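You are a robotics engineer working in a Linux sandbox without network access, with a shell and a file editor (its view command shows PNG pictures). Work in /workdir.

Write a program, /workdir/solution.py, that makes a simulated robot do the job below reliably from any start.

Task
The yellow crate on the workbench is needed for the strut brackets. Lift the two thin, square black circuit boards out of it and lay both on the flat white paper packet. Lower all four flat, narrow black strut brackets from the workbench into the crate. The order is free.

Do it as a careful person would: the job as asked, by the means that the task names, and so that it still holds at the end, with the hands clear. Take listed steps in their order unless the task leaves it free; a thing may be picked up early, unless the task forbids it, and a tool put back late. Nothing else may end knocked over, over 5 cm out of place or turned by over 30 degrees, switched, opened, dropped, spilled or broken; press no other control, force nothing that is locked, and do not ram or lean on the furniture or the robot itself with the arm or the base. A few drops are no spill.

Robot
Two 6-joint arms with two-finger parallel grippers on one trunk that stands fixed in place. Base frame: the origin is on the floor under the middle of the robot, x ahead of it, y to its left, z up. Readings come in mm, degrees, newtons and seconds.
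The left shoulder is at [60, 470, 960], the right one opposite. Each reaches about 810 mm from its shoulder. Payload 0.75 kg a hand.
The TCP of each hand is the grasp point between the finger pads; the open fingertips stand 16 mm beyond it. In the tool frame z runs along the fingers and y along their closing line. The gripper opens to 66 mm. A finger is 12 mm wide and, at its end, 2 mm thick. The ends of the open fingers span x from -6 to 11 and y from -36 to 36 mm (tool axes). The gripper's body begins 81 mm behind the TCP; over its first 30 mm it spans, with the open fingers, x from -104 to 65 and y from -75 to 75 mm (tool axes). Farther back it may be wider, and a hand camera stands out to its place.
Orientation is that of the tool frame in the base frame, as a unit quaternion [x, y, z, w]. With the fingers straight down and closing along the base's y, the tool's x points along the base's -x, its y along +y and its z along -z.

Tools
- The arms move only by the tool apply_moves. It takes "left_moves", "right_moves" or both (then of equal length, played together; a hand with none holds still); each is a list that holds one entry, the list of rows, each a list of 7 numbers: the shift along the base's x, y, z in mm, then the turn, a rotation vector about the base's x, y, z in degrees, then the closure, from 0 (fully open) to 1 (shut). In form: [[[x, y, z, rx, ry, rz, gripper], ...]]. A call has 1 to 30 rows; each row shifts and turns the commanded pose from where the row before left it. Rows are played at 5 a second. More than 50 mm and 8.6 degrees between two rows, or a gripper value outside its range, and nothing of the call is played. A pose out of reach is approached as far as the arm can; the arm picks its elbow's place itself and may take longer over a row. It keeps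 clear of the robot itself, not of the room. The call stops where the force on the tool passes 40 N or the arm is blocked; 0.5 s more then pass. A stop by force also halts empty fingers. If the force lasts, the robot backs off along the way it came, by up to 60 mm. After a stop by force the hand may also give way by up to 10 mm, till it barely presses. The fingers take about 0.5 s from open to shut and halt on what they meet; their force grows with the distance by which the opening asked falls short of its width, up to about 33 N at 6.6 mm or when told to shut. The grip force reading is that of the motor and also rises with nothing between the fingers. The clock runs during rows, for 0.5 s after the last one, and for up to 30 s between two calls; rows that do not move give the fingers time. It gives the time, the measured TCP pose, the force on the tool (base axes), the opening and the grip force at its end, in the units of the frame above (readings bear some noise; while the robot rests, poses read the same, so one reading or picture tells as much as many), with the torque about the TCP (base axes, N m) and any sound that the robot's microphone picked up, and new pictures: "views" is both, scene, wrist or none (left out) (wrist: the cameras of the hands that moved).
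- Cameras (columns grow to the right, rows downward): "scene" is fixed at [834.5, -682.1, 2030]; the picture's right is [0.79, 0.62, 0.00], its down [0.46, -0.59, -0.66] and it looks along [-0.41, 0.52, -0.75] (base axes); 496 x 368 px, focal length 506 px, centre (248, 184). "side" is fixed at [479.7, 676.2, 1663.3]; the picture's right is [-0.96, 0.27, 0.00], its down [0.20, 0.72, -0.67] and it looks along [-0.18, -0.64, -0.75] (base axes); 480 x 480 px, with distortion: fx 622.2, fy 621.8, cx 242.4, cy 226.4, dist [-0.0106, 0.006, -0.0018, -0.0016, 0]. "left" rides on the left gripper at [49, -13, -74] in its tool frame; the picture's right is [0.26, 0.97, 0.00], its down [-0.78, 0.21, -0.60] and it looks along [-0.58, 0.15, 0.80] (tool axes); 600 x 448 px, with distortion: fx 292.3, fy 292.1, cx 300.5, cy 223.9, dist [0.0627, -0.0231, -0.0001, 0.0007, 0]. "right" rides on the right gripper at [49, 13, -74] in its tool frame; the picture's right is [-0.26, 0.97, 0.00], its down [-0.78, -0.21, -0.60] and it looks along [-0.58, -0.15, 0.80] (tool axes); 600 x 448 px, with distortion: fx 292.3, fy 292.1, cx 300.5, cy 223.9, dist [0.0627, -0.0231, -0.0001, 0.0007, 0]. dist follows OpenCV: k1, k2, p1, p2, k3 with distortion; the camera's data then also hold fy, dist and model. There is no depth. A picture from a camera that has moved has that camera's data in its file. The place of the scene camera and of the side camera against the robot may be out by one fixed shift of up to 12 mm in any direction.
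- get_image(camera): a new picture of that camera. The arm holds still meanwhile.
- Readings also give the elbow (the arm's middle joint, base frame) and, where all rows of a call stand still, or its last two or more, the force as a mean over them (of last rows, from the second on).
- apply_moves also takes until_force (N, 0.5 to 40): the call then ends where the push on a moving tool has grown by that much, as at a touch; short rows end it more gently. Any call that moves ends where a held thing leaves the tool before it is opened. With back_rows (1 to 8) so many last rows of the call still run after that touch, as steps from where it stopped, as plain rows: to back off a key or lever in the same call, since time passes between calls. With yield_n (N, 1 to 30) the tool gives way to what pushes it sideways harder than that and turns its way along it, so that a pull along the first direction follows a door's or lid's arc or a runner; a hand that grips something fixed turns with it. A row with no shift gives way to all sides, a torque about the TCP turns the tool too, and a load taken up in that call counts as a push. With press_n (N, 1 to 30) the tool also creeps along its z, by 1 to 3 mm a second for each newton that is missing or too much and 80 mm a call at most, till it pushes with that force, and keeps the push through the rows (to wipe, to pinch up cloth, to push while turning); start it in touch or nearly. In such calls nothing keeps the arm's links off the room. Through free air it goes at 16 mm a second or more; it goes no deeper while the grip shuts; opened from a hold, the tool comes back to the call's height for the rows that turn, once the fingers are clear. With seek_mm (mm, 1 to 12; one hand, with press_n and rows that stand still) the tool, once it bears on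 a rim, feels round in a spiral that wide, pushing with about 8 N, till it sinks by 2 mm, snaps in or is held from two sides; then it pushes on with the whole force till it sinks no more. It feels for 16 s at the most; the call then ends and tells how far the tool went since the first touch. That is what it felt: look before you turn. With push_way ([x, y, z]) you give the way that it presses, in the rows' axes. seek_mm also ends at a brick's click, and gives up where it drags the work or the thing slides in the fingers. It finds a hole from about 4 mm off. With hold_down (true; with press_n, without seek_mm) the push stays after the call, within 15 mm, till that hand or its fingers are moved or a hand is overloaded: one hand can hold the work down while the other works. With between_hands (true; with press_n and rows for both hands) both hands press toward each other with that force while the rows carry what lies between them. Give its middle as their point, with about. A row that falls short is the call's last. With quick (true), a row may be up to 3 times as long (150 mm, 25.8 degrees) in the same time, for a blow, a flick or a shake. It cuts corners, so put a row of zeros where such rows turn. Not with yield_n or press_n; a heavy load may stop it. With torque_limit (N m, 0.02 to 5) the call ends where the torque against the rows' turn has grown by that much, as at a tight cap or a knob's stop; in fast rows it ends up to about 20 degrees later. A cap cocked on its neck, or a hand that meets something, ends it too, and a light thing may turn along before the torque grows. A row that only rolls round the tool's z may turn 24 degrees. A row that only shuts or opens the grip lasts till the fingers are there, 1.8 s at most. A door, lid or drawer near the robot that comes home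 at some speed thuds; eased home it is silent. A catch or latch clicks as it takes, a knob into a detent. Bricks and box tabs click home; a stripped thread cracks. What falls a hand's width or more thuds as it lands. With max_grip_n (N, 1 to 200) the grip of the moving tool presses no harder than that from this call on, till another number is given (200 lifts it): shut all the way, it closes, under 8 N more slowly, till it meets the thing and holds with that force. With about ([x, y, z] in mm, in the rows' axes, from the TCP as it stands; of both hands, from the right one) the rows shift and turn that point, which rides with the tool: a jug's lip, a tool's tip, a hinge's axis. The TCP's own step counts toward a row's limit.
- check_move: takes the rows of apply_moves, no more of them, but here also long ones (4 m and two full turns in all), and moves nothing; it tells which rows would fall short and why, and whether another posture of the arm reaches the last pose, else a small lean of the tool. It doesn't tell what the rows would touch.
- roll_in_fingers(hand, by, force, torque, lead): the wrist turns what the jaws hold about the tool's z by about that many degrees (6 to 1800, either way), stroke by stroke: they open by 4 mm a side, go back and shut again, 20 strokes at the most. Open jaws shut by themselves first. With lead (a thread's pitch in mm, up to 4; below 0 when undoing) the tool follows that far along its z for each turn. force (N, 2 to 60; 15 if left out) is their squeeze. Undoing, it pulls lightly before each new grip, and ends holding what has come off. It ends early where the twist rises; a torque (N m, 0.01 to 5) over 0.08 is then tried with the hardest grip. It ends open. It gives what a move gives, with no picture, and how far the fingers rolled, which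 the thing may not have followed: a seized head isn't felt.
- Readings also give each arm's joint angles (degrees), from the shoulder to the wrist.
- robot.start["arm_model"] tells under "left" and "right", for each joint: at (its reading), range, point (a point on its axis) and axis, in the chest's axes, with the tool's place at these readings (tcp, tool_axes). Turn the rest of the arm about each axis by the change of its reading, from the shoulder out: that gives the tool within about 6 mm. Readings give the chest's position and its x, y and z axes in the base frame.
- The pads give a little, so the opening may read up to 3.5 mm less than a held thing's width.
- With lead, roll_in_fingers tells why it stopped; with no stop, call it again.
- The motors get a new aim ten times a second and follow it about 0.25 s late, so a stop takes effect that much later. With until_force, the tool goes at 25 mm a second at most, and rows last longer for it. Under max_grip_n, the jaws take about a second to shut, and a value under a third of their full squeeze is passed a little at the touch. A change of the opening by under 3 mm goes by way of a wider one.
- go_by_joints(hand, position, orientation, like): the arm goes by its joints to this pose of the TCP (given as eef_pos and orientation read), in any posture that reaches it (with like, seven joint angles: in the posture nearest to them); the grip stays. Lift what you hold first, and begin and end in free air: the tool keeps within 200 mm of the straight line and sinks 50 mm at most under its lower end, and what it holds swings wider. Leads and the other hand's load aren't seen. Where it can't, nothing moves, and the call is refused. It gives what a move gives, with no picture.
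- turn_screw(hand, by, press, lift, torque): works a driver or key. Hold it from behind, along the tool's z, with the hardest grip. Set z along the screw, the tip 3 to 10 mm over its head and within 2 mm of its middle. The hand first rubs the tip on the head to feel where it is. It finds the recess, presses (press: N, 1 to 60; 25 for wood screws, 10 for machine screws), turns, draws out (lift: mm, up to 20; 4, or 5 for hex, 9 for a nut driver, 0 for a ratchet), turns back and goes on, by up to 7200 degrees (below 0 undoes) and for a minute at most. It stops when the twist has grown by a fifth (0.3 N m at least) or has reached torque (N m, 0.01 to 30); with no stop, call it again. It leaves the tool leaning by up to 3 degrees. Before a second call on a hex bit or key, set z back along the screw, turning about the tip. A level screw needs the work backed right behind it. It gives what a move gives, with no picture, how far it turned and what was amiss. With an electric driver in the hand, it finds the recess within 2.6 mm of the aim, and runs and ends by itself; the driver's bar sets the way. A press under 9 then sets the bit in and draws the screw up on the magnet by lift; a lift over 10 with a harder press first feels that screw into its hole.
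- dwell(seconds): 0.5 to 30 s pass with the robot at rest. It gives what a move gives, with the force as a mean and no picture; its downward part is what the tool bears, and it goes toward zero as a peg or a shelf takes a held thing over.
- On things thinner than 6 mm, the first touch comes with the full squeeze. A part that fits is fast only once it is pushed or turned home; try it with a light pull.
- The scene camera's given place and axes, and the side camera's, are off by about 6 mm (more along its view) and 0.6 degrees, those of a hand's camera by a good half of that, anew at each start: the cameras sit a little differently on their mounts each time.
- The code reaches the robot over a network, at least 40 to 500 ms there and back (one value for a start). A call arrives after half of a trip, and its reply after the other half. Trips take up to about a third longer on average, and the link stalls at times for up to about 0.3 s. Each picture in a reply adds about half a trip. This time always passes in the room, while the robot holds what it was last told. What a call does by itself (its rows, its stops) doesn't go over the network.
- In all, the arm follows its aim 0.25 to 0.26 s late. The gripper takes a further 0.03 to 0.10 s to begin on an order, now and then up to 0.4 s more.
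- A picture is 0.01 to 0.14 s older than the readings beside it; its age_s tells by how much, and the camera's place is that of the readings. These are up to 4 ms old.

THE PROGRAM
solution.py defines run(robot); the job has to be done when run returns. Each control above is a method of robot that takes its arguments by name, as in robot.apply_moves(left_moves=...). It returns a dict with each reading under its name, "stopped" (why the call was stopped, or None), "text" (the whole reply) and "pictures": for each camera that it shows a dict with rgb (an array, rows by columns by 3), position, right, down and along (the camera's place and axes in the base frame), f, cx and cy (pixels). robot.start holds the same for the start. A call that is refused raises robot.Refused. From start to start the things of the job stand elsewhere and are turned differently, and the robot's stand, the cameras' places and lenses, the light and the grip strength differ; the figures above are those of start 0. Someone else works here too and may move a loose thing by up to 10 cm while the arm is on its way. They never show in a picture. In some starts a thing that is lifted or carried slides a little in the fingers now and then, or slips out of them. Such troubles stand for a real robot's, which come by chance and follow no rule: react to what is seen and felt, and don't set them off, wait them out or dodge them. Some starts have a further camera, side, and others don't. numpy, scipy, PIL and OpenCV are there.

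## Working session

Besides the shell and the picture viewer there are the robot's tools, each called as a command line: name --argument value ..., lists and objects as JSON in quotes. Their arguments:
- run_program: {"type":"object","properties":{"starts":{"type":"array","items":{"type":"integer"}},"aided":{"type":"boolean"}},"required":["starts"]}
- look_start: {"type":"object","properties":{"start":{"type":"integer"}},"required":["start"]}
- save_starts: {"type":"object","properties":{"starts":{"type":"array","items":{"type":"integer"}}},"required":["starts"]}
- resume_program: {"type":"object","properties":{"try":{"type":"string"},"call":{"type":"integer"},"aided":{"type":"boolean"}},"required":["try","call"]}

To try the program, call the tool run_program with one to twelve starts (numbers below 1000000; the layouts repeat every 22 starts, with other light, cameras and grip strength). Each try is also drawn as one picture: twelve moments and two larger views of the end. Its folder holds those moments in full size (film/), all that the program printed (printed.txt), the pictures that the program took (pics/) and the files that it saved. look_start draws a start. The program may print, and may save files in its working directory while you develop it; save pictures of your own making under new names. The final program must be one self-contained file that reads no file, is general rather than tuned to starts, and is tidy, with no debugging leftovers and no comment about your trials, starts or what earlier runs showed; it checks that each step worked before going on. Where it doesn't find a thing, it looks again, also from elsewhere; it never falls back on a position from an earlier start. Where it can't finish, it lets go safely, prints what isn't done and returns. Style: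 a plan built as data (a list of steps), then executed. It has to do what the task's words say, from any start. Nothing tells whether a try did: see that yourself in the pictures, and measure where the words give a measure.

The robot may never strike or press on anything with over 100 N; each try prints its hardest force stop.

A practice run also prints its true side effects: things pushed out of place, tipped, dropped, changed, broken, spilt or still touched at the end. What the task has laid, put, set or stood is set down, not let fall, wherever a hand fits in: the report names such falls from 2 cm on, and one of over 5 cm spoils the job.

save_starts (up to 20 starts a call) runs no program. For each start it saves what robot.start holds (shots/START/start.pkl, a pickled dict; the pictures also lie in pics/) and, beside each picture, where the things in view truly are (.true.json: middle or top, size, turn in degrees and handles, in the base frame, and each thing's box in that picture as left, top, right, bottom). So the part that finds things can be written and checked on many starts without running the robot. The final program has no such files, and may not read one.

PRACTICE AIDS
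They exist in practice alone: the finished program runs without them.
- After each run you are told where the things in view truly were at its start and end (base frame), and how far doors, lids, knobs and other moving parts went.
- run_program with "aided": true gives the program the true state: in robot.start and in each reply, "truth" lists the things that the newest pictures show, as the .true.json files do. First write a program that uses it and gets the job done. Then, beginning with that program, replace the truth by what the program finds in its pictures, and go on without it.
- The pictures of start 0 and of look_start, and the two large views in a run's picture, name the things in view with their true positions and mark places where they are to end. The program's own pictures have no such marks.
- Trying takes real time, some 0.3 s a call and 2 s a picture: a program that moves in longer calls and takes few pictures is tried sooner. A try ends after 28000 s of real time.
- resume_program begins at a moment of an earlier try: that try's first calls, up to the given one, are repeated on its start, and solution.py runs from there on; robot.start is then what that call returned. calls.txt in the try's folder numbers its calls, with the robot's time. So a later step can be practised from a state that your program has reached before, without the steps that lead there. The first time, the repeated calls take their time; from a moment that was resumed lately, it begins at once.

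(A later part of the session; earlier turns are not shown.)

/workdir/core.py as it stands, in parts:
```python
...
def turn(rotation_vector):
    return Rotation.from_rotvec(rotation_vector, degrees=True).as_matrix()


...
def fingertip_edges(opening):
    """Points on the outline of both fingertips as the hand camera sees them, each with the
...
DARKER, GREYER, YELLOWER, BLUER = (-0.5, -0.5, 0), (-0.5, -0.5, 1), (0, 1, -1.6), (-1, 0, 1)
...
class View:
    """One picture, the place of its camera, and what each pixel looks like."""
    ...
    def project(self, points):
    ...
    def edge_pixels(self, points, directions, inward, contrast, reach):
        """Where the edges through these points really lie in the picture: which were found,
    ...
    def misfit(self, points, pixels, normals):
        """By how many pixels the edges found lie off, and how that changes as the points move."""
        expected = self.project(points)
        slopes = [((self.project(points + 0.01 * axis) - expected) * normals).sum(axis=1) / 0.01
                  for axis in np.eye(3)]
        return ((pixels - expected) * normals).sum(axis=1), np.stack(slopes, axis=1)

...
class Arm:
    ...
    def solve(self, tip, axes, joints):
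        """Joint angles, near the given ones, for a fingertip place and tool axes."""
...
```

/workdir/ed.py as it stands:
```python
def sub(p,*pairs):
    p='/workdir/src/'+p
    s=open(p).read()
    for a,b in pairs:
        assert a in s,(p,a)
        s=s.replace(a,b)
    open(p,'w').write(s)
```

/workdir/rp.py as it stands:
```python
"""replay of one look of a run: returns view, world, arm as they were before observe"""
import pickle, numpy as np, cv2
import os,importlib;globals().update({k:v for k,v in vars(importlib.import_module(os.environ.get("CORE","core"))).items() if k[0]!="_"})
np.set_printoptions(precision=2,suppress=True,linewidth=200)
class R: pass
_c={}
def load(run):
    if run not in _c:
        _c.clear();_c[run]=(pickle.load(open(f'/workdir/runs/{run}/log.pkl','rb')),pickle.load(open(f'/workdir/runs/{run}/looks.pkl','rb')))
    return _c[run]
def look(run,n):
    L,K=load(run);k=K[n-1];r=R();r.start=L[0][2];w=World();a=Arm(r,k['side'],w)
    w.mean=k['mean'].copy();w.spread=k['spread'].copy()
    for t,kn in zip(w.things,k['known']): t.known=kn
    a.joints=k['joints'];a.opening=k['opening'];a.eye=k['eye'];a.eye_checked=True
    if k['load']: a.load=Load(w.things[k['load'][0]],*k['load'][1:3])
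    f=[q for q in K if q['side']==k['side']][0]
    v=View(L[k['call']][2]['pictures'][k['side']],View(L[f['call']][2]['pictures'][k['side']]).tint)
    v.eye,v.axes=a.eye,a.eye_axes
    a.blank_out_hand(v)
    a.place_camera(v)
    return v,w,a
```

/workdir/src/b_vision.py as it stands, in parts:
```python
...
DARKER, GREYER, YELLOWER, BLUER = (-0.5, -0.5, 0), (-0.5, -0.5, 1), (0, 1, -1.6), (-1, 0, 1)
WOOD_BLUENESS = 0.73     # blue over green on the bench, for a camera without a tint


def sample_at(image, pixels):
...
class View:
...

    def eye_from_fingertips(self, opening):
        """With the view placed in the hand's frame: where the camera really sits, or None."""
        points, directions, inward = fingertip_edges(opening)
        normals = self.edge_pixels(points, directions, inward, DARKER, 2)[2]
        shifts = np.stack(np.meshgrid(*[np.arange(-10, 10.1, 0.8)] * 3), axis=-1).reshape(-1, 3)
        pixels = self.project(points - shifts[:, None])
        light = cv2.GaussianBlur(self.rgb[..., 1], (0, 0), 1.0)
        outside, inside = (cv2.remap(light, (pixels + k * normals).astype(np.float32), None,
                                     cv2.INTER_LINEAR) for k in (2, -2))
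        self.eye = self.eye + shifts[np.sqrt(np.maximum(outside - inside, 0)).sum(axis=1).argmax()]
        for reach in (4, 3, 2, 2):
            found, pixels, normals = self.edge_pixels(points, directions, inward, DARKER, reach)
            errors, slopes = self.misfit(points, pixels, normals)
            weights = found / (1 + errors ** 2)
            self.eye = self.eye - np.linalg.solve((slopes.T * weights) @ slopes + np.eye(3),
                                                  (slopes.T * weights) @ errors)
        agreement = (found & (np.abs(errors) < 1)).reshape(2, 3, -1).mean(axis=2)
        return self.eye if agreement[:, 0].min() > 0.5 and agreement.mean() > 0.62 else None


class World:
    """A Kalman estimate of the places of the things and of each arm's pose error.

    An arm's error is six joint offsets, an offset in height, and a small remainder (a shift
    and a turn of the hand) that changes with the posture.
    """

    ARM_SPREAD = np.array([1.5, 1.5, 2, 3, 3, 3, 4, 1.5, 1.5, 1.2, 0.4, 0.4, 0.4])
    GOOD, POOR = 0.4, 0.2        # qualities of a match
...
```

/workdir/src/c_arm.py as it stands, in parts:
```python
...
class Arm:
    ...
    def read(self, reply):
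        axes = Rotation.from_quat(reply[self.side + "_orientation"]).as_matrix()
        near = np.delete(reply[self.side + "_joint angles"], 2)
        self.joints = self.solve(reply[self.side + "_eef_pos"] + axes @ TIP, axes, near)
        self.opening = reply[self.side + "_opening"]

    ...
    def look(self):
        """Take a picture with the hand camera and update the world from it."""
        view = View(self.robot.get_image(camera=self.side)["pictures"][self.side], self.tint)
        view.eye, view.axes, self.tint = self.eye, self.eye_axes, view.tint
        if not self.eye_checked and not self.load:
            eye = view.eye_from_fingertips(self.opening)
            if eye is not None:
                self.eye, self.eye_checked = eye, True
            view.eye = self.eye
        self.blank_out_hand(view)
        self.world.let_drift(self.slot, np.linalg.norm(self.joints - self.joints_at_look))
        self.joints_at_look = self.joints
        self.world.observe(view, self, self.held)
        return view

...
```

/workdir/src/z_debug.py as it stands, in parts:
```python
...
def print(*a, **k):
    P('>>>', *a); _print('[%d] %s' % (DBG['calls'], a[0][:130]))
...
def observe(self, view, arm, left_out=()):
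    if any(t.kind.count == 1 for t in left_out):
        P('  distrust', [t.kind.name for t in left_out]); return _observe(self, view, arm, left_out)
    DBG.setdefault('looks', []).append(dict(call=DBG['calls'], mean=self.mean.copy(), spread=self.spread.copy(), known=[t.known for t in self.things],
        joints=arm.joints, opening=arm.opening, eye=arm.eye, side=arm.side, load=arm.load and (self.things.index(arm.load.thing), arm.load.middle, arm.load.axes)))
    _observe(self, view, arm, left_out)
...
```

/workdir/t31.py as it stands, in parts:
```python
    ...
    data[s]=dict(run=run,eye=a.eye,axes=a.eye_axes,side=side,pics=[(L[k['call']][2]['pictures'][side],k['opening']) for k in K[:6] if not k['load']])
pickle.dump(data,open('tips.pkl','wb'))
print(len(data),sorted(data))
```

```bash
cd /workdir && cat > t33.py <<'EOF'
from rp import *
import sys
D=pickle.load(open('tips.pkl','rb'))
ROT=float(sys.argv[1])
def fit(self,opening):
        points, directions, inward = fingertip_edges(opening)
        normals = self.edge_pixels(points, directions, inward, DARKER, 2)[2]
        shifts = np.stack(np.meshgrid(*[np.arange(-12, 12.1, 0.8)] * 3), axis=-1).reshape(-1, 3)
        pixels = self.project(points - shifts[:, None])
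        light = cv2.GaussianBlur(self.rgb[..., 1], (0, 0), 1.0)
        outside, inside = (cv2.remap(light, (pixels + k * normals).astype(np.float32), None,
                                     cv2.INTER_LINEAR) for k in (2, -2))
        eye,axes=self.eye,self.axes
        change=np.r_[shifts[np.sqrt(np.maximum(outside - inside, 0)).sum(axis=1).argmax()],0,0,0]
        prior=np.diag(1/np.array([8,8,8,ROT,ROT,ROT])**2)
        for reach in (5,4, 3, 2, 2,2):
            self.eye,self.axes=eye+change[:3],turn(change[3:])@axes
            found, pixels, normals = self.edge_pixels(points, directions, inward, DARKER, reach)
            errors, slopes = self.misfit(points, pixels, normals)
            rows=-np.c_[slopes,np.radians(np.cross(points-self.eye,slopes))]
            weighted = rows.T*found / (1 + (2*errors/reach) ** 2)
            change+=np.linalg.solve(weighted@rows+prior,weighted@errors-prior@change)
        agreement = (found & (np.abs(errors) < 1)).reshape(2, 3, -1).mean(axis=2)
        return agreement,change,np.where(found,errors,np.nan).reshape(6,-1)
np.set_printoptions(precision=1)
for s,d in D.items():
    out=[]
    for pic,op in d['pics'][:4]:
        v=View(pic);v.eye,v.axes=d['eye'],d['axes']
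        out.append(fit(v,op))
    c=np.array([o[1] for o in out]);m=np.median(c,axis=0)
    print(s,d['side'][0],' '.join('%.1f/%.2f'%(o[0][:,0].min(),o[0].mean()) for o in out),m[:3]@d['axes'],m[3:]@d['axes'],'sd %.1f %.2f'%(c[:,:3].std(0).max(),c[:,3:].std(0).max()),'err',np.nanmedian([np.nanmedian(o[2],axis=1) for o in out],axis=0))
EOF
python3 t33.py 0.6 2>/dev/null
```

```text
0 l 1.0/0.98 0.8/0.90 0.9/0.87 1.0/0.85 [ 1.1 -2.2  7.3] [-0.   0.1 -0.3] sd 0.1 0.04 err [ 0.1 -0.  -0.1  0.1 -0.1 -0.3]
1 r 1.0/1.00 0.9/0.93 1.0/0.97 1.0/0.87 [-1.6  2.   4.3] [-0.2  0.  -0. ] sd 0.1 0.05 err [ 0.1 -0.1 -0.1  0.1 -0.1 -0.1]
2 r 0.8/0.92 0.8/0.97 0.9/0.90 0.8/0.88 [-2.4  1.5  0.2] [-0.1 -0.1  0.3] sd 0.2 0.09 err [ 0.2 -0.2 -0.2  0.1 -0.  -0.2]
3 r 1.0/0.98 0.9/0.93 0.9/0.95 1.0/0.92 [ 0.6  1.5 -7.2] [-0.3  0.1  0.1] sd 0.1 0.04 err [ 0.1 -0.  -0.1  0.1  0.  -0.1]
5 r 1.0/0.97 1.0/0.97 0.8/0.93 0.9/0.83 [ 0.6 -2.3  4.9] [-0.2  0.  -0.2] sd 0.0 0.04 err [ 0.1 -0.1 -0.2  0.1 -0.  -0.1]
6 r 1.0/0.98 1.0/0.93 0.9/0.97 1.0/0.85 [-2.3  0.7  8.3] [-0.1 -0.   0.4] sd 0.0 0.02 err [ 0.1 -0.1 -0.1  0.1  0.  -0.1]
7 r 0.9/0.90 0.7/0.92 0.9/0.85 0.9/0.88 [-3.4 -2.7  1.5] [ 0.   0.1 -0.2] sd 0.2 0.11 err [ 0.2 -0.1 -0.4  0.1 -0.1 -0.3]
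8 r 0.9/0.95 0.8/0.88 1.0/0.93 1.0/0.87 [ 0.6 -1.   1.6] [ 0.   0.2 -0.1] sd 0.1 0.05 err [ 0.  -0.  -0.1  0.  -0.  -0.1]
9 r 0.9/0.98 0.9/0.95 1.0/0.98 1.0/0.93 [-1.9  0.2 -1.1] [-0.2  0.1 -0. ] sd 0.0 0.02 err [ 0.1 -0.1 -0.1  0.1 -0.  -0.1]
10 r 1.0/0.97 1.0/0.93 0.9/0.92 1.0/0.88 [ 0.8 -3.4 -9.4] [-0.  -0.  -0.3] sd 0.1 0.04 err [ 0.1 -0.1 -0.3  0.1 -0.1 -0.2]
11 r 1.0/0.93 0.9/0.95 1.0/0.88 0.9/0.87 [ 0.7 -0.5 -6.1] [-0.1  0.1 -0.2] sd 0.2 0.08 err [ 0.2 -0.1 -0.3  0.2 -0.1 -0.2]
12 r 1.0/0.97 1.0/0.98 0.9/0.92 1.0/0.88 [ 0.3  0.6 -0. ] [ 0.1  0.1 -0.3] sd 0.2 0.10 err [ 0.1 -0.  -0.1  0.1 -0.  -0.1]
13 r 0.9/0.87 0.9/0.93 0.8/0.88 1.0/0.87 [-0.2 -2.6 -2.7] [-0.2  0.  -0.1] sd 0.1 0.04 err [ 0.2 -0.1 -0.3  0.1 -0.  -0.2]
14 r 1.0/0.93 0.9/0.97 0.9/0.97 1.0/0.93 [-0.6  1.4  6.9] [-0.3 -0.1  0.2] sd 0.1 0.03 err [ 0.1 -0.1 -0.1  0.   0.  -0.1]
15 r 0.9/0.88 0.8/0.92 0.9/0.93 1.0/0.97 [-0.5 -2.   0.6] [0.  0.1 0.1] sd 0.1 0.05 err [ 0.2 -0.1 -0.3  0.2 -0.1 -0.3]
16 r 1.0/0.93 1.0/0.92 1.0/0.97 0.8/0.88 [-2.6 -1.  -2.4] [ 0.3 -0.1  0.1] sd 0.1 0.03 err [ 0.1 -0.1 -0.1  0.1 -0.  -0.1]
17 r 1.0/0.95 1.0/0.97 1.0/0.97 1.0/0.90 [-2.1 -1.2 -5.9] [-0.1 -0.1  0.2] sd 0.1 0.03 err [ 0.2 -0.1 -0.2  0.1 -0.  -0.2]
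18 r 1.0/0.93 1.0/0.93 1.0/0.97 1.0/0.88 [ 0.8 -3.9  0.4] [ 0.1 -0.  -0. ] sd 0.1 0.05 err [ 0.1 -0.1 -0.1  0.1 -0.  -0.1]
19 r 0.9/0.98 1.0/0.97 0.9/0.95 0.9/0.87 [-0.1  0.5  0.2] [-0.2 -0.   0.4] sd 0.1 0.04 err [ 0.1 -0.1 -0.1  0.1  0.  -0.1]
21 r 0.9/0.97 0.8/0.93 0.9/0.97 1.0/0.88 [1.2 1.3 3.7] [-0.2  0.   0.4] sd 0.1 0.06 err [ 0.1 -0.1 -0.1  0.1 -0.  -0.1]
22 l 0.9/0.97 0.6/0.92 0.9/0.92 1.0/0.87 [-0.2  0.4  3.9] [-0.2 -0.2 -0.2] sd 0.1 0.05 err [ 0.1 -0.1 -0.1  0.  -0.  -0.1]
23 r 1.0/0.97 0.5/0.82 0.9/0.97 0.9/0.92 [ 1.  -0.5  5.1] [0.1 0.  0.1] sd 0.0 0.01 err [ 0.  -0.  -0.1  0.1 -0.1 -0.1]
24 r 0.9/0.95 0.8/0.92 0.9/0.93 1.0/0.85 [-0.4 -1.   3. ] [ 0.1  0.1 -0.2] sd 0.1 0.06 err [ 0.1 -0.1 -0.2  0.1 -0.1 -0.1]
25 r 0.9/0.93 1.0/0.98 1.0/0.93 0.7/0.80 [-2.2 -3.1 -1.3] [-0.  0.  0.] sd 0.1 0.07 err [ 0.1 -0.1 -0.2  0.1 -0.  -0.2]
26 r 1.0/0.95 1.0/0.95 1.0/0.92 1.0/0.87 [-3.   0.7  2.1] [-0.3  0.   0.2] sd 0.1 0.03 err [ 0.1 -0.1 -0.2  0.1 -0.  -0.2]
27 r 1.0/0.95 1.0/0.92 1.0/0.95 1.0/0.90 [-2.4 -2.1 -2.8] [-0.1  0.1 -0.3] sd 0.1 0.06 err [ 0.1 -0.1 -0.1  0.1 -0.  -0.2]
28 r 0.9/0.95 1.0/0.98 0.8/0.95 1.0/0.88 [-2.4 -1.1  1.5] [-0.2  0.1 -0.4] sd 0.1 0.08 err [ 0.1 -0.  -0.2  0.1 -0.1 -0.1]
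29 r 1.0/0.97 1.0/0.90 0.9/0.95 1.0/0.88 [ 1.5  2.1 -3.1] [-0.1  0.1 -0. ] sd 0.1 0.03 err [ 0.1 -0.  -0.1  0.1 -0.  -0.1]
34 r 1.0/0.98 0.9/0.97 1.0/0.95 0.2/0.73 [ 0.3 -1.8  4.8] [0.1 0.1 0.2] sd 0.1 0.04 err [ 0.1 -0.1 -0.1  0.1 -0.  -0.2]
41 r 0.9/0.95 0.9/0.95 0.9/0.95 0.9/0.87 [-3.9 -0.  -5. ] [-0.1 -0.  -0.3] sd 0.1 0.03 err [ 0.1 -0.  -0.1  0.1 -0.1 -0.1]
45 r 0.9/0.95 1.0/0.97 0.9/0.97 1.0/0.88 [ 3.2  0.9 -6.4] [-0.2  0.  -0.3] sd 0.1 0.03 err [ 0.1 -0.  -0.2 -0.  -0.  -0. ]
46 r 1.0/0.97 0.9/0.93 0.9/0.97 1.0/0.85 [-0.7  2.5 10.8] [-0.1  0.  -0. ] sd 0.2 0.09 err [ 0.1 -0.  -0.1  0.   0.  -0.1]
47 r 0.9/0.90 1.0/0.95 0.8/0.93 1.0/0.87 [-1.6 -0.8  8.5] [-0.3  0.   0. ] sd 0.1 0.04 err [ 0.1 -0.1 -0.2  0.1 -0.  -0.2]
48 r 0.9/0.97 1.0/0.98 0.9/0.95 1.0/0.92 [ 2.3  2.4 -1.1] [-0.1  0.2  0.2] sd 0.1 0.05 err [ 0.  -0.  -0.1  0.1 -0.  -0.1]
49 r 0.9/0.97 1.0/0.98 1.0/0.98 0.9/0.85 [-1.5  0.2 -0.9] [-0.3  0.1 -0.2] sd 0.1 0.03 err [ 0.1 -0.1 -0.2  0.1 -0.1 -0.2]
50 r 1.0/0.98 1.0/0.95 1.0/0.92 1.0/0.88 [ 1.4  3.  -3.4] [-0.2  0.1 -0.4] sd 0.2 0.07 err [ 0.1 -0.1 -0.1  0.1 -0.  -0.1]
51 r 0.9/0.93 1.0/0.98 0.9/0.93 0.9/0.92 [-3.8  0.9 -5.5] [-0.   0.1 -0.3] sd 0.1 0.04 err [ 0.1 -0.  -0.2  0.1 -0.1 -0.2]
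52 r 1.0/0.95 1.0/0.97 1.0/0.95 1.0/0.85 [ 0.4  1.2 -0.4] [-0.1 -0.   0.1] sd 0.1 0.04 err [ 0.1 -0.1 -0.2  0.1  0.  -0.1]
53 r 0.9/0.98 0.9/0.92 0.9/0.93 1.0/0.85 [-1.   0.2  6.5] [-0.1 -0.1  0.3] sd 0.0 0.02 err [ 0.1 -0.1 -0.1  0.1  0.  -0.1]
54 r 1.0/0.93 1.0/0.98 1.0/0.93 1.0/0.88 [ 1.1 -0.2  9.6] [-0.2  0.1  0.1] sd 0.1 0.03 err [ 0.  -0.1 -0.1  0.1 -0.  -0.1]
55 r 1.0/0.92 0.9/0.95 1.0/0.98 1.0/0.92 [-2.1  3.7  6.6] [-0.1  0.1  0.1] sd 0.2 0.10 err [ 0.  -0.  -0.1  0.1  0.  -0.1]
56 r 1.0/0.97 0.9/0.95 0.9/0.95 1.0/0.82 [-1.7  1.8 -1.3] [-0.2  0.  -0.2] sd 0.1 0.06 err [ 0.1 -0.1 -0.1  0.1 -0.  -0.1]
57 r 0.9/0.90 0.9/0.90 0.9/0.92 0.7/0.82 [ 2.4 -1.  -2.7] [0.  0.1 0.6] sd 0.2 0.07 err [ 0.1 -0.1 -0.3  0.2 -0.  -0.2]
58 r 1.0/1.00 1.0/1.00 1.0/1.00 0.9/0.87 [-1.7  3.   9.2] [-0.3  0.   0.2] sd 0.1 0.04 err [ 0.  -0.1 -0.1  0.1  0.1 -0.1]
59 r 0.9/0.95 0.9/0.97 0.9/0.97 1.0/0.93 [ 1.8  0.1 10.3] [0.1 0.1 0.1] sd 0.0 0.03 err [-0.  0.  0.  0.  0.  0.]
60 r 0.8/0.92 1.0/0.93 0.8/0.90 1.0/0.93 [ 0.2 -0.2  2. ] [-0.2 -0.1  0.2] sd 0.1 0.07 err [ 0.1 -0.1 -0.3  0.1 -0.  -0.1]
61 r 0.9/0.95 0.9/0.97 0.9/0.93 1.0/0.92 [-0.2  2.4 -5.5] [-0.2  0.  -0.2] sd 0.1 0.04 err [ 0.1 -0.1 -0.1  0.1 -0.  -0.1]
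62 r 0.9/0.93 0.9/0.97 0.9/0.93 0.9/0.80 [-1.  -1.8  9.7] [ 0.   0.1 -0.7] sd 0.2 0.09 err [ 0.1 -0.  -0.1 -0.  -0.  -0.1]
63 r 1.0/0.90 1.0/0.93 1.0/0.93 1.0/0.85 [-5.  -2.8  4. ] [-0.3 -0.   0.1] sd 0.1 0.06 err [ 0.1 -0.1 -0.2  0.1  0.  -0.2]
64 r 1.0/0.93 1.0/0.95 1.0/0.95 1.0/0.92 [-2.3 -2.1  5.7] [0.  0.  0.2] sd 0.1 0.04 err [ 0.  -0.1 -0.1  0.1 -0.  -0.1]
65 r 0.9/0.85 0.9/0.83 0.9/0.85 1.0/0.93 [-0.2 -4.6 -8.2] [-0.1  0.1  0.4] sd 0.3 0.11 err [ 0.1 -0.1 -0.2  0.2 -0.1 -0.4]
66 l 1.0/0.95 0.9/0.93 1.0/0.85 0.5/0.83 [-3.2  1.6  5.9] [ 0.  -0.1  0.3] sd 0.1 0.06 err [ 0. -0. -0. -0.  0.  0.]
67 r 1.0/1.00 0.8/0.95 0.9/0.93 1.0/0.90 [ 0.8 -1.9  1.6] [-0.   0.3  0.1] sd 0.1 0.03 err [ 0.  -0.  -0.1  0.1 -0.1 -0.1]
68 r 1.0/0.93 0.9/0.90 0.9/0.90 1.0/0.90 [ 0.5 -1.1  3.5] [-0.2  0.   0.2] sd 0.1 0.04 err [ 0.1 -0.1 -0.1  0.1 -0.  -0.1]
74 r 0.9/0.93 0.9/0.92 0.9/0.93 1.0/0.87 [ 2.9 -0.8 -1.2] [-0.2  0.1 -0.3] sd 0.1 0.03 err [ 0.1 -0.  -0.1  0.1 -0.1 -0.1]
```

```bash
cd /workdir && cp -r src src_v4 && python3 - <<'EOF'
from ed import sub
import re
s=open('src/b_vision.py').read()
a=s.index('    def eye_from_fingertips');b=s.index('class World:')
new='''    def place_by_fingertips(self, opening):
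        """With the view placed in the hand's frame: shift and turn it to where the camera really
        sits. Return whether the fingertips' edges bear that out."""
        points, directions, inward = fingertip_edges(opening)
        normals = self.edge_pixels(points, directions, inward, DARKER, 2)[2]
        across, along = np.arange(-12, 12.1, 0.8), np.arange(-21, 21.1, 1.5)
        shifts = np.stack(np.meshgrid(across, across, along), axis=-1).reshape(-1, 3) @ self.axes.T
        pixels = self.project(points - shifts[:, None])
        light = cv2.GaussianBlur(self.rgb[..., 1], (0, 0), 1.0)
        outside, inside = (cv2.remap(light, (pixels + k * normals).astype(np.float32), None,
                                     cv2.INTER_LINEAR) for k in (2, -2))
        change = np.r_[shifts[np.sqrt(np.maximum(outside - inside, 0)).sum(axis=1).argmax()], 0, 0, 0]
        eye, axes, prior = self.eye, self.axes, np.diag(MOUNT_SPREAD ** -2)
        for reach in (5, 4, 3, 2, 2, 2):
            self.eye, self.axes = eye + change[:3], turn(change[3:]) @ axes
            found, pixels, normals = self.edge_pixels(points, directions, inward, DARKER, reach)
            errors, slopes = self.misfit(points, pixels, normals)
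            rows = -np.c_[slopes, np.radians(np.cross(points - self.eye, slopes))]
            weighted = rows.T * found / (1 + (2 * errors / reach) ** 2)
            change += np.linalg.solve(weighted @ rows + prior, weighted @ errors - prior @ change)
        agreement = (found & (np.abs(errors) < 1)).reshape(2, 3, -1).mean(axis=2)
        return agreement[:, 0].min() > 0.55 and agreement.mean() > 0.7


'''
s=s[:a]+new+s[b:]
s=s.replace('''WOOD_BLUENESS = 0.73     # blue over green on the bench, for a camera without a tint
''','''WOOD_BLUENESS = 0.73     # blue over green on the bench, for a camera without a tint
MOUNT_SPREAD = np.array([6, 6, 6, 0.5, 0.5, 0.5])     # how far a hand camera may be shifted and turned
''')
open('src/b_vision.py','w').write(s)
sub('c_arm.py',('''        if not self.eye_checked and not self.load:
            eye = view.eye_from_fingertips(self.opening)
            if eye is not None:
                self.eye, self.eye_checked = eye, True
            view.eye = self.eye
''','''        if not self.eye_checked and not self.load and view.place_by_fingertips(self.opening):
            self.eye, self.eye_axes, self.eye_checked = view.eye, view.axes, True
        view.eye, view.axes = self.eye, self.eye_axes
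'''))
sub('z_debug.py',("eye=arm.eye, side","eye=arm.eye, eye_axes=arm.eye_axes, side"))
s=open('rp.py').read().replace("a.eye=k['eye'];","a.eye=k['eye'];a.eye_axes=k.get('eye_axes',a.eye_axes);")
open('rp.py','w').write(s)
EOF
python3 mk.py z_debug && cat > t34.py <<'EOF'
from rp import *
import time
D=pickle.load(open('tips.pkl','rb'))
rng=np.random.default_rng(0)
np.set_printoptions(precision=1)
tot=ok=0;worst=0;t=time.time()
for s,d in D.items():
    ref=None;line=''
    for pic,op in d['pics'][:4]:
        for k in range(2):
            v=View(pic);v.eye,v.axes=d['eye'],d['axes']
            if k:
                v.eye=v.eye+v.axes@(rng.normal(size=3)*[2,2,4]);v.axes=turn(rng.normal(size=3)*0.35)@v.axes
            r=v.place_by_fingertips(op);tot+=1;ok+=r;line+='y' if r else '-'
            if r:
                tip=np.r_[(0-v.eye)@v.axes]
                if ref is None: ref=tip
                e=np.linalg.norm(tip-ref);worst=max(worst,e)
                if e>0.6: print(s,k,'tip differs',tip-ref)
    if '-' in line: print(s,line)
print(ok,tot,'worst %.2f'%worst,'%.2fs each'%((time.time()-t)/tot))
EOF
python3 t34.py
```

```text
23 yy--yyyy
34 yyyyyy--
66 yyyyyy--
434 440 worst 0.34 0.28s each
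```

run_program --starts '[57,62,69,70,71,72,73,75,76,77,78,79]'

```text
start 57: the program ran to its end; ended at 409 s after 214 calls; force stops 0; side effects: none; picture: runs/032_start57/film.png
truly, at the start (base frame, mm): square sensor board middle [364.0, -20.0, 907.0], turned -90.0 degrees; white packet middle [580.0, -245.0, 902.0], turned -148.0 degrees; square sensor board middle [415.0, -20.0, 908.0], turned -90.0 degrees; strut bracket middle [427.0, -153.0, 904.0], turned 141.0 degrees; yellow crate middle [389.0, -20.0, 936.0], turned -90.0 degrees; strut bracket middle [472.0, -140.0, 904.0], turned -126.0 degrees; strut bracket middle [470.0, -184.0, 904.0], turned -127.0 degrees; strut bracket middle [419.0, -207.0, 904.0], turned -124.0 degrees; nut bag middle [548.0, 34.0, 909.0], turned -63.0 degrees
truly, at the end (base frame, mm): square sensor board middle [559.0, -217.0, 907.0], turned -59.0 degrees; white packet middle [579.0, -242.0, 902.0], turned -148.0 degrees; square sensor board middle [595.0, -270.0, 907.0], turned -61.0 degrees; strut bracket middle [420.0, -7.0, 912.0], turned -163.0 degrees; yellow crate middle [388.0, -19.0, 935.0], turned -89.0 degrees; strut bracket middle [355.0, -35.0, 908.0], turned -177.0 degrees; strut bracket middle [368.0, -3.0, 908.0], turned -176.0 degrees; strut bracket middle [420.0, -32.0, 908.0], turned 179.0 degrees; cap screw middle [438.0, -732.0, 902.0], turned 111.0 degrees; hex driver middle [372.0, -757.0, 909.0], turned 73.0 degrees; hex driver middle [489.0, -766.0, 908.0], turned 4.0 degrees; cap screw middle [447.0, -798.0, 919.0], turned -85.0 degrees; cap screw middle [450.0, -805.0, 918.0], turned 120.0 degrees; cap screw middle [461.0, -806.0, 919.0], turned 7.0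 degrees; cap screw middle [445.0, -813.0, 915.0], turned 55.0 degrees; cap screw middle [454.0, -813.0, 918.0], turned 80.0 degrees
[214] The job is done.

start 62: the program ran to its end; ended at 348 s after 202 calls; force stops 0; side effects: none; picture: runs/032_start62/film.png
truly, at the start (base frame, mm): square sensor board middle [364.0, -20.0, 907.0], turned -90.0 degrees; white packet middle [580.0, -139.0, 902.0], turned 163.0 degrees; square sensor board middle [415.0, -20.0, 908.0], turned -90.0 degrees; strut bracket middle [427.0, -153.0, 904.0], turned 141.0 degrees; yellow crate middle [389.0, -20.0, 936.0], turned -90.0 degrees; strut bracket middle [472.0, -140.0, 904.0], turned -126.0 degrees; strut bracket middle [470.0, -183.0, 904.0], turned -127.0 degrees; strut bracket middle [419.0, -206.0, 904.0], turned -124.0 degrees
truly, at the end (base frame, mm): square sensor board middle [582.0, -111.0, 907.0], turned -40.0 degrees; white packet middle [579.0, -138.0, 902.0], turned 163.0 degrees; square sensor board middle [573.0, -165.0, 907.0], turned -32.0 degrees; strut bracket middle [426.0, -1.0, 908.0], turned -179.0 degrees; yellow crate middle [390.0, -15.0, 935.0], turned -88.0 degrees; strut bracket middle [358.0, -31.0, 908.0], turned 180.0 degrees; strut bracket middle [367.0, -4.0, 908.0], turned -176.0 degrees; strut bracket middle [422.0, -28.0, 908.0], turned -179.0 degrees; hex driver middle [372.0, -757.0, 909.0], turned 73.0 degrees; hex driver middle [489.0, -765.0, 908.0], turned 4.0 degrees
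[202] The job is done.

start 69: the program ran to its end; ended at 312 s after 188 calls; force stops 0; side effects: none; picture: runs/032_start69/film.png
truly, at the start (base frame, mm): square sensor board middle [364.0, -20.0, 907.0], turned -90.0 degrees; white packet middle [588.0, -145.0, 902.0], turned 19.0 degrees; square sensor board middle [415.0, -20.0, 908.0], turned -90.0 degrees; strut bracket middle [427.0, -153.0, 904.0], turned 141.0 degrees; yellow crate middle [389.0, -20.0, 936.0], turned -90.0 degrees; strut bracket middle [472.0, -140.0, 904.0], turned -126.0 degrees; strut bracket middle [470.0, -183.0, 904.0], turned -127.0 degrees; strut bracket middle [419.0, -206.0, 904.0], turned -124.0 degrees
truly, at the end (base frame, mm): square sensor board middle [570.0, -123.0, 907.0], turned -71.0 degrees; white packet middle [588.0, -146.0, 902.0], turned 19.0 degrees; square sensor board middle [592.0, -176.0, 907.0], turned -68.0 degrees; strut bracket middle [357.0, -34.0, 908.0], turned -179.0 degrees; yellow crate middle [388.0, -15.0, 935.0], turned -89.0 degrees; strut bracket middle [357.0, -2.0, 908.0], turned -175.0 degrees; strut bracket middle [420.0, 0.0, 908.0], turned -177.0 degrees; strut bracket middle [418.0, -29.0, 908.0], turned 179.0 degrees; cap screw middle [438.0, -732.0, 902.0], turned 111.0 degrees; hex driver middle [372.0, -757.0, 909.0], turned 73.0 degrees; hex driver middle [489.0, -765.0, 908.0], turned 4.0 degrees; cap screw middle [447.0, -798.0, 919.0], turned -84.0 degrees; cap screw middle [450.0, -805.0, 918.0], turned 120.0 degrees; cap screw middle [445.0, -813.0, 915.0], turned 55.0 degrees; cap screw middle [454.0, -813.0, 918.0], turned 80.0 degrees
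[188] The job is done.

start 70: the program ran to its end; ended at 274 s after 173 calls; force stops 0; side effects: none; picture: runs/032_start70/film.png
truly, at the start (base frame, mm): square sensor board middle [364.0, -70.0, 907.0], turned -90.0 degrees; white packet middle [565.0, -202.0, 902.0], turned -173.0 degrees; square sensor board middle [415.0, -70.0, 908.0], turned -90.0 degrees; strut bracket middle [427.0, -203.0, 904.0], turned 141.0 degrees; yellow crate middle [389.0, -70.0, 936.0], turned -90.0 degrees; strut bracket middle [472.0, -190.0, 904.0], turned -126.0 degrees; strut bracket middle [470.0, -233.0, 904.0], turned -127.0 degrees; strut bracket middle [419.0, -256.0, 904.0], turned -124.0 degrees; nut bag middle [548.0, -16.0, 909.0], turned -63.0 degrees
truly, at the end (base frame, mm): square sensor board middle [556.0, -175.0, 907.0], turned -77.0 degrees; white packet middle [565.0, -202.0, 902.0], turned -173.0 degrees; square sensor board middle [567.0, -232.0, 907.0], turned -78.0 degrees; strut bracket middle [354.0, -59.0, 908.0], turned 179.0 degrees; yellow crate middle [388.0, -70.0, 935.0], turned -89.0 degrees; strut bracket middle [356.0, -84.0, 908.0], turned -180.0 degrees; strut bracket middle [415.0, -54.0, 908.0], turned -177.0 degrees; strut bracket middle [419.0, -83.0, 908.0], turned 180.0 degrees; cap screw middle [438.0, -782.0, 902.0], turned 111.0 degrees
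[173] The job is done.

start 71: the program ran to its end; ended at 309 s after 183 calls; force stops 0; side effects: none; picture: runs/032_start71/film.png
truly, at the start (base frame, mm): square sensor board middle [364.0, -20.0, 907.0], turned -90.0 degrees; white packet middle [563.0, -225.0, 902.0], turned 9.0 degrees; square sensor board middle [415.0, -20.0, 908.0], turned -90.0 degrees; strut bracket middle [427.0, -153.0, 904.0], turned 141.0 degrees; yellow crate middle [389.0, -20.0, 936.0], turned -90.0 degrees; strut bracket middle [472.0, -140.0, 904.0], turned -126.0 degrees; strut bracket middle [470.0, -184.0, 904.0], turned -127.0 degrees; strut bracket middle [419.0, -207.0, 904.0], turned -124.0 degrees
truly, at the end (base frame, mm): square sensor board middle [558.0, -193.0, 907.0], turned -78.0 degrees; white packet middle [563.0, -224.0, 902.0], turned 9.0 degrees; square sensor board middle [568.0, -255.0, 907.0], turned -79.0 degrees; strut bracket middle [423.0, -31.0, 917.0], turned -169.0 degrees; yellow crate middle [386.0, -23.0, 935.0], turned -88.0 degrees; strut bracket middle [356.0, -41.0, 908.0], turned -176.0 degrees; strut bracket middle [367.0, -10.0, 908.0], turned -173.0 degrees; strut bracket middle [419.0, -32.0, 908.0], turned -178.0 degrees; hex driver middle [372.0, -757.0, 909.0], turned 73.0 degrees; hex driver middle [489.0, -766.0, 908.0], turned 4.0 degrees
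[183] The job is done.

start 72: the program ran to its end; ended at 328 s after 194 calls; force stops 0; side effects: none; picture: runs/032_start72/film.png
truly, at the start (base frame, mm): square sensor board middle [364.0, -20.0, 907.0], turned -90.0 degrees; white packet middle [587.0, -134.0, 902.0], turned -73.0 degrees; square sensor board middle [415.0, -20.0, 908.0], turned -90.0 degrees; strut bracket middle [427.0, -153.0, 904.0], turned 141.0 degrees; yellow crate middle [389.0, -20.0, 936.0], turned -90.0 degrees; strut bracket middle [472.0, -140.0, 904.0], turned -126.0 degrees; strut bracket middle [470.0, -183.0, 904.0], turned -127.0 degrees; strut bracket middle [419.0, -206.0, 904.0], turned -124.0 degrees; nut bag middle [548.0, 34.0, 909.0], turned -63.0 degrees
truly, at the end (base frame, mm): square sensor board middle [555.0, -146.0, 907.0], turned -74.0 degrees; white packet middle [587.0, -134.0, 902.0], turned -73.0 degrees; square sensor board middle [606.0, -131.0, 907.0], turned -58.0 degrees; strut bracket middle [420.0, -4.0, 908.0], turned -157.0 degrees; yellow crate middle [389.0, -18.0, 935.0], turned -86.0 degrees; strut bracket middle [420.0, -30.0, 908.0], turned -178.0 degrees; strut bracket middle [370.0, 0.0, 908.0], turned -154.0 degrees; strut bracket middle [362.0, -33.0, 908.0], turned -174.0 degrees; cap screw middle [438.0, -732.0, 902.0], turned 111.0 degrees; hex driver middle [372.0, -757.0, 909.0], turned 73.0 degrees; hex driver middle [489.0, -765.0, 908.0], turned 4.0 degrees; cap screw middle [447.0, -798.0, 919.0], turned -84.0 degrees; cap screw middle [450.0, -805.0, 918.0], turned 120.0 degrees
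[194] The job is done.

start 73: the program ran to its end; ended at 380 s after 207 calls; force stops 0; side effects: none; picture: runs/032_start73/film.png
truly, at the start (base frame, mm): square sensor board middle [364.0, -20.0, 907.0], turned -90.0 degrees; white packet middle [580.0, -156.0, 902.0], turned 108.0 degrees; square sensor board middle [415.0, -20.0, 908.0], turned -90.0 degrees; strut bracket middle [427.0, -153.0, 904.0], turned 141.0 degrees; yellow crate middle [389.0, -20.0, 936.0], turned -90.0 degrees; strut bracket middle [472.0, -140.0, 904.0], turned -126.0 degrees; strut bracket middle [470.0, -183.0, 904.0], turned -127.0 degrees; strut bracket middle [419.0, -206.0, 904.0], turned -124.0 degrees; nut bag middle [548.0, 34.0, 909.0], turned -63.0 degrees
truly, at the end (base frame, mm): square sensor board middle [602.0, -147.0, 907.0], turned -159.0 degrees; white packet middle [579.0, -152.0, 902.0], turned 108.0 degrees; square sensor board middle [550.0, -162.0, 907.0], turned -68.0 degrees; strut bracket middle [418.0, 1.0, 908.0], turned 179.0 degrees; yellow crate middle [388.0, -16.0, 935.0], turned -90.0 degrees; strut bracket middle [360.0, -2.0, 908.0], turned 178.0 degrees; strut bracket middle [357.0, -33.0, 908.0], turned -178.0 degrees; strut bracket middle [417.0, -28.0, 908.0], turned 180.0 degrees; hex driver middle [372.0, -757.0, 909.0], turned 73.0 degrees; hex driver middle [489.0, -765.0, 908.0], turned 4.0 degrees; cap screw middle [445.0, -813.0, 915.0], turned 55.0 degrees
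[54] lay board 2 on the packet: stopped in row 13 (right hand): the held thing left the tool; the commanded pose is now the measured on
[207] The job is done.

start 75: the program ran to its end; ended at 352 s after 181 calls; force stops 0; side effects: none; picture: runs/032_start75/film.png
truly, at the start (base frame, mm): square sensor board middle [364.0, -20.0, 907.0], turned -90.0 degrees; white packet middle [575.0, -228.0, 902.0], turned -155.0 degrees; square sensor board middle [415.0, -20.0, 908.0], turned -90.0 degrees; strut bracket middle [427.0, -153.0, 904.0], turned 141.0 degrees; yellow crate middle [389.0, -20.0, 936.0], turned -90.0 degrees; strut bracket middle [472.0, -140.0, 904.0], turned -126.0 degrees; strut bracket middle [470.0, -184.0, 904.0], turned -127.0 degrees; strut bracket middle [419.0, -207.0, 904.0], turned -124.0 degrees; nut bag middle [548.0, 34.0, 909.0], turned -63.0 degrees
truly, at the end (base frame, mm): square sensor board middle [560.0, -203.0, 907.0], turned -63.0 degrees; white packet middle [576.0, -229.0, 902.0], turned -155.0 degrees; square sensor board middle [591.0, -255.0, 907.0], turned -66.0 degrees; strut bracket middle [420.0, -29.0, 917.0], turned -177.0 degrees; yellow crate middle [388.0, -18.0, 935.0], turned -88.0 degrees; strut bracket middle [355.0, -36.0, 908.0], turned -176.0 degrees; strut bracket middle [367.0, -6.0, 908.0], turned -176.0 degrees; strut bracket middle [418.0, -32.0, 908.0], turned -179.0 degrees; hex driver middle [372.0, -757.0, 909.0], turned 73.0 degrees; hex driver middle [489.0, -766.0, 908.0], turned 4.0 degrees
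[181] The job is done.

start 76: the program ran to its end; ended at 295 s after 181 calls; force stops 0; side effects: none; picture: runs/032_start76/film.png
truly, at the start (base frame, mm): square sensor board middle [364.0, -20.0, 907.0], turned -90.0 degrees; white packet middle [569.0, -250.0, 902.0], turned -81.0 degrees; square sensor board middle [415.0, -20.0, 908.0], turned -90.0 degrees; strut bracket middle [427.0, -153.0, 904.0], turned 141.0 degrees; yellow crate middle [389.0, -20.0, 936.0], turned -90.0 degrees; strut bracket middle [472.0, -140.0, 904.0], turned -126.0 degrees; strut bracket middle [470.0, -183.0, 904.0], turned -127.0 degrees; strut bracket middle [419.0, -206.0, 904.0], turned -124.0 degrees; nut bag middle [548.0, 34.0, 909.0], turned -63.0 degrees
truly, at the end (base frame, mm): square sensor board middle [591.0, -248.0, 907.0], turned -77.0 degrees; white packet middle [570.0, -251.0, 902.0], turned -81.0 degrees; square sensor board middle [542.0, -253.0, 907.0], turned -77.0 degrees; strut bracket middle [421.0, -24.0, 917.0], turned 180.0 degrees; yellow crate middle [388.0, -15.0, 935.0], turned -89.0 degrees; strut bracket middle [354.0, -31.0, 908.0], turned -179.0 degrees; strut bracket middle [368.0, -1.0, 908.0], turned -177.0 degrees; strut bracket middle [420.0, -24.0, 908.0], turned 180.0 degrees; hex driver middle [372.0, -757.0, 909.0], turned 73.0 degrees; hex driver middle [489.0, -765.0, 908.0], turned 4.0 degrees; cap screw middle [445.0, -813.0, 915.0], turned 55.0 degrees
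[181] The job is done.

start 77: the program ran to its end; ended at 318 s after 201 calls; force stops 0; side effects: none; picture: runs/032_start77/film.png
truly, at the start (base frame, mm): square sensor board middle [364.0, -20.0, 907.0], turned -90.0 degrees; white packet middle [570.0, -138.0, 902.0], turned 167.0 degrees; square sensor board middle [415.0, -20.0, 908.0], turned -90.0 degrees; strut bracket middle [427.0, -153.0, 904.0], turned 141.0 degrees; yellow crate middle [389.0, -20.0, 936.0], turned -90.0 degrees; strut bracket middle [472.0, -140.0, 904.0], turned -126.0 degrees; strut bracket middle [470.0, -183.0, 904.0], turned -127.0 degrees; strut bracket middle [419.0, -206.0, 904.0], turned -124.0 degrees
truly, at the end (base frame, mm): square sensor board middle [570.0, -116.0, 907.0], turned -29.0 degrees; white packet middle [569.0, -136.0, 902.0], turned 166.0 degrees; square sensor board middle [560.0, -165.0, 907.0], turned -27.0 degrees; strut bracket middle [424.0, 2.0, 908.0], turned -172.0 degrees; yellow crate middle [389.0, -13.0, 935.0], turned -89.0 degrees; strut bracket middle [357.0, -31.0, 908.0], turned -179.0 degrees; strut bracket middle [367.0, -2.0, 908.0], turned 179.0 degrees; strut bracket middle [419.0, -26.0, 908.0], turned -179.0 degrees; hex driver middle [372.0, -757.0, 909.0], turned 73.0 degrees; hex driver middle [489.0, -765.0, 908.0], turned 4.0 degrees
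[58] lay board 2 on the packet: stopped in row 23 (right hand): the held thing left the tool; the commanded pose is now the measured on
[201] The job is done.

start 78: the program ran to its end; ended at 303 s after 182 calls; force stops 0; side effects: none; picture: runs/032_start78/film.png
truly, at the start (base frame, mm): square sensor board middle [414.0, -20.0, 907.0], turned -90.0 degrees; white packet middle [627.0, -188.0, 902.0], turned -148.0 degrees; square sensor board middle [465.0, -20.0, 908.0], turned -90.0 degrees; strut bracket middle [477.0, -153.0, 904.0], turned 141.0 degrees; yellow crate middle [439.0, -20.0, 936.0], turned -90.0 degrees; strut bracket middle [522.0, -140.0, 904.0], turned -126.0 degrees; strut bracket middle [520.0, -184.0, 904.0], turned -127.0 degrees; strut bracket middle [469.0, -207.0, 904.0], turned -124.0 degrees
truly, at the end (base frame, mm): square sensor board middle [594.0, -170.0, 907.0], turned -58.0 degrees; white packet middle [625.0, -184.0, 902.0], turned -148.0 degrees; square sensor board middle [629.0, -216.0, 907.0], turned -60.0 degrees; strut bracket middle [474.0, -37.0, 908.0], turned -178.0 degrees; yellow crate middle [437.0, -21.0, 935.0], turned -90.0 degrees; strut bracket middle [472.0, -10.0, 908.0], turned -163.0 degrees; strut bracket middle [417.0, -3.0, 908.0], turned -177.0 degrees; strut bracket middle [416.0, -33.0, 908.0], turned 178.0 degrees; hex driver middle [422.0, -757.0, 909.0], turned 73.0 degrees; hex driver middle [539.0, -766.0, 908.0], turned 4.0 degrees
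[182] The job is done.

start 79: the program ran to its end; ended at 357 s after 190 calls; force stops 0; side effects: none; picture: runs/032_start79/film.png
truly, at the start (base frame, mm): square sensor board middle [364.0, -20.0, 907.0], turned -90.0 degrees; white packet middle [580.0, -245.0, 902.0], turned -148.0 degrees; square sensor board middle [415.0, -20.0, 908.0], turned -90.0 degrees; strut bracket middle [427.0, -153.0, 904.0], turned 141.0 degrees; yellow crate middle [389.0, -20.0, 936.0], turned -90.0 degrees; strut bracket middle [472.0, -140.0, 904.0], turned -126.0 degrees; strut bracket middle [470.0, -183.0, 904.0], turned -127.0 degrees; strut bracket middle [419.0, -206.0, 904.0], turned -124.0 degrees; nut bag middle [548.0, 34.0, 909.0], turned -63.0 degrees
truly, at the end (base frame, mm): square sensor board middle [595.0, -272.0, 907.0], turned -59.0 degrees; white packet middle [580.0, -245.0, 902.0], turned -148.0 degrees; square sensor board middle [563.0, -216.0, 907.0], turned -57.0 degrees; strut bracket middle [423.0, -49.0, 908.0], turned -174.0 degrees; yellow crate middle [388.0, -14.0, 935.0], turned -89.0 degrees; strut bracket middle [356.0, -33.0, 908.0], turned -178.0 degrees; strut bracket middle [368.0, 0.0, 908.0], turned -177.0 degrees; strut bracket middle [419.0, -18.0, 908.0], turned -178.0 degrees; hex driver middle [372.0, -757.0, 909.0], turned 73.0 degrees; hex driver middle [489.0, -765.0, 908.0], turned 4.0 degrees; cap screw middle [447.0, -798.0, 919.0], turned -84.0 degrees; cap screw middle [445.0, -813.0, 915.0], turned 55.0 degrees; cap screw middle [451.0, -820.0, 920.0], turned 82.0 degrees; cap screw middle [445.0, -820.0, 915.0], turned 20.0 degrees
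[190] The job is done.
```

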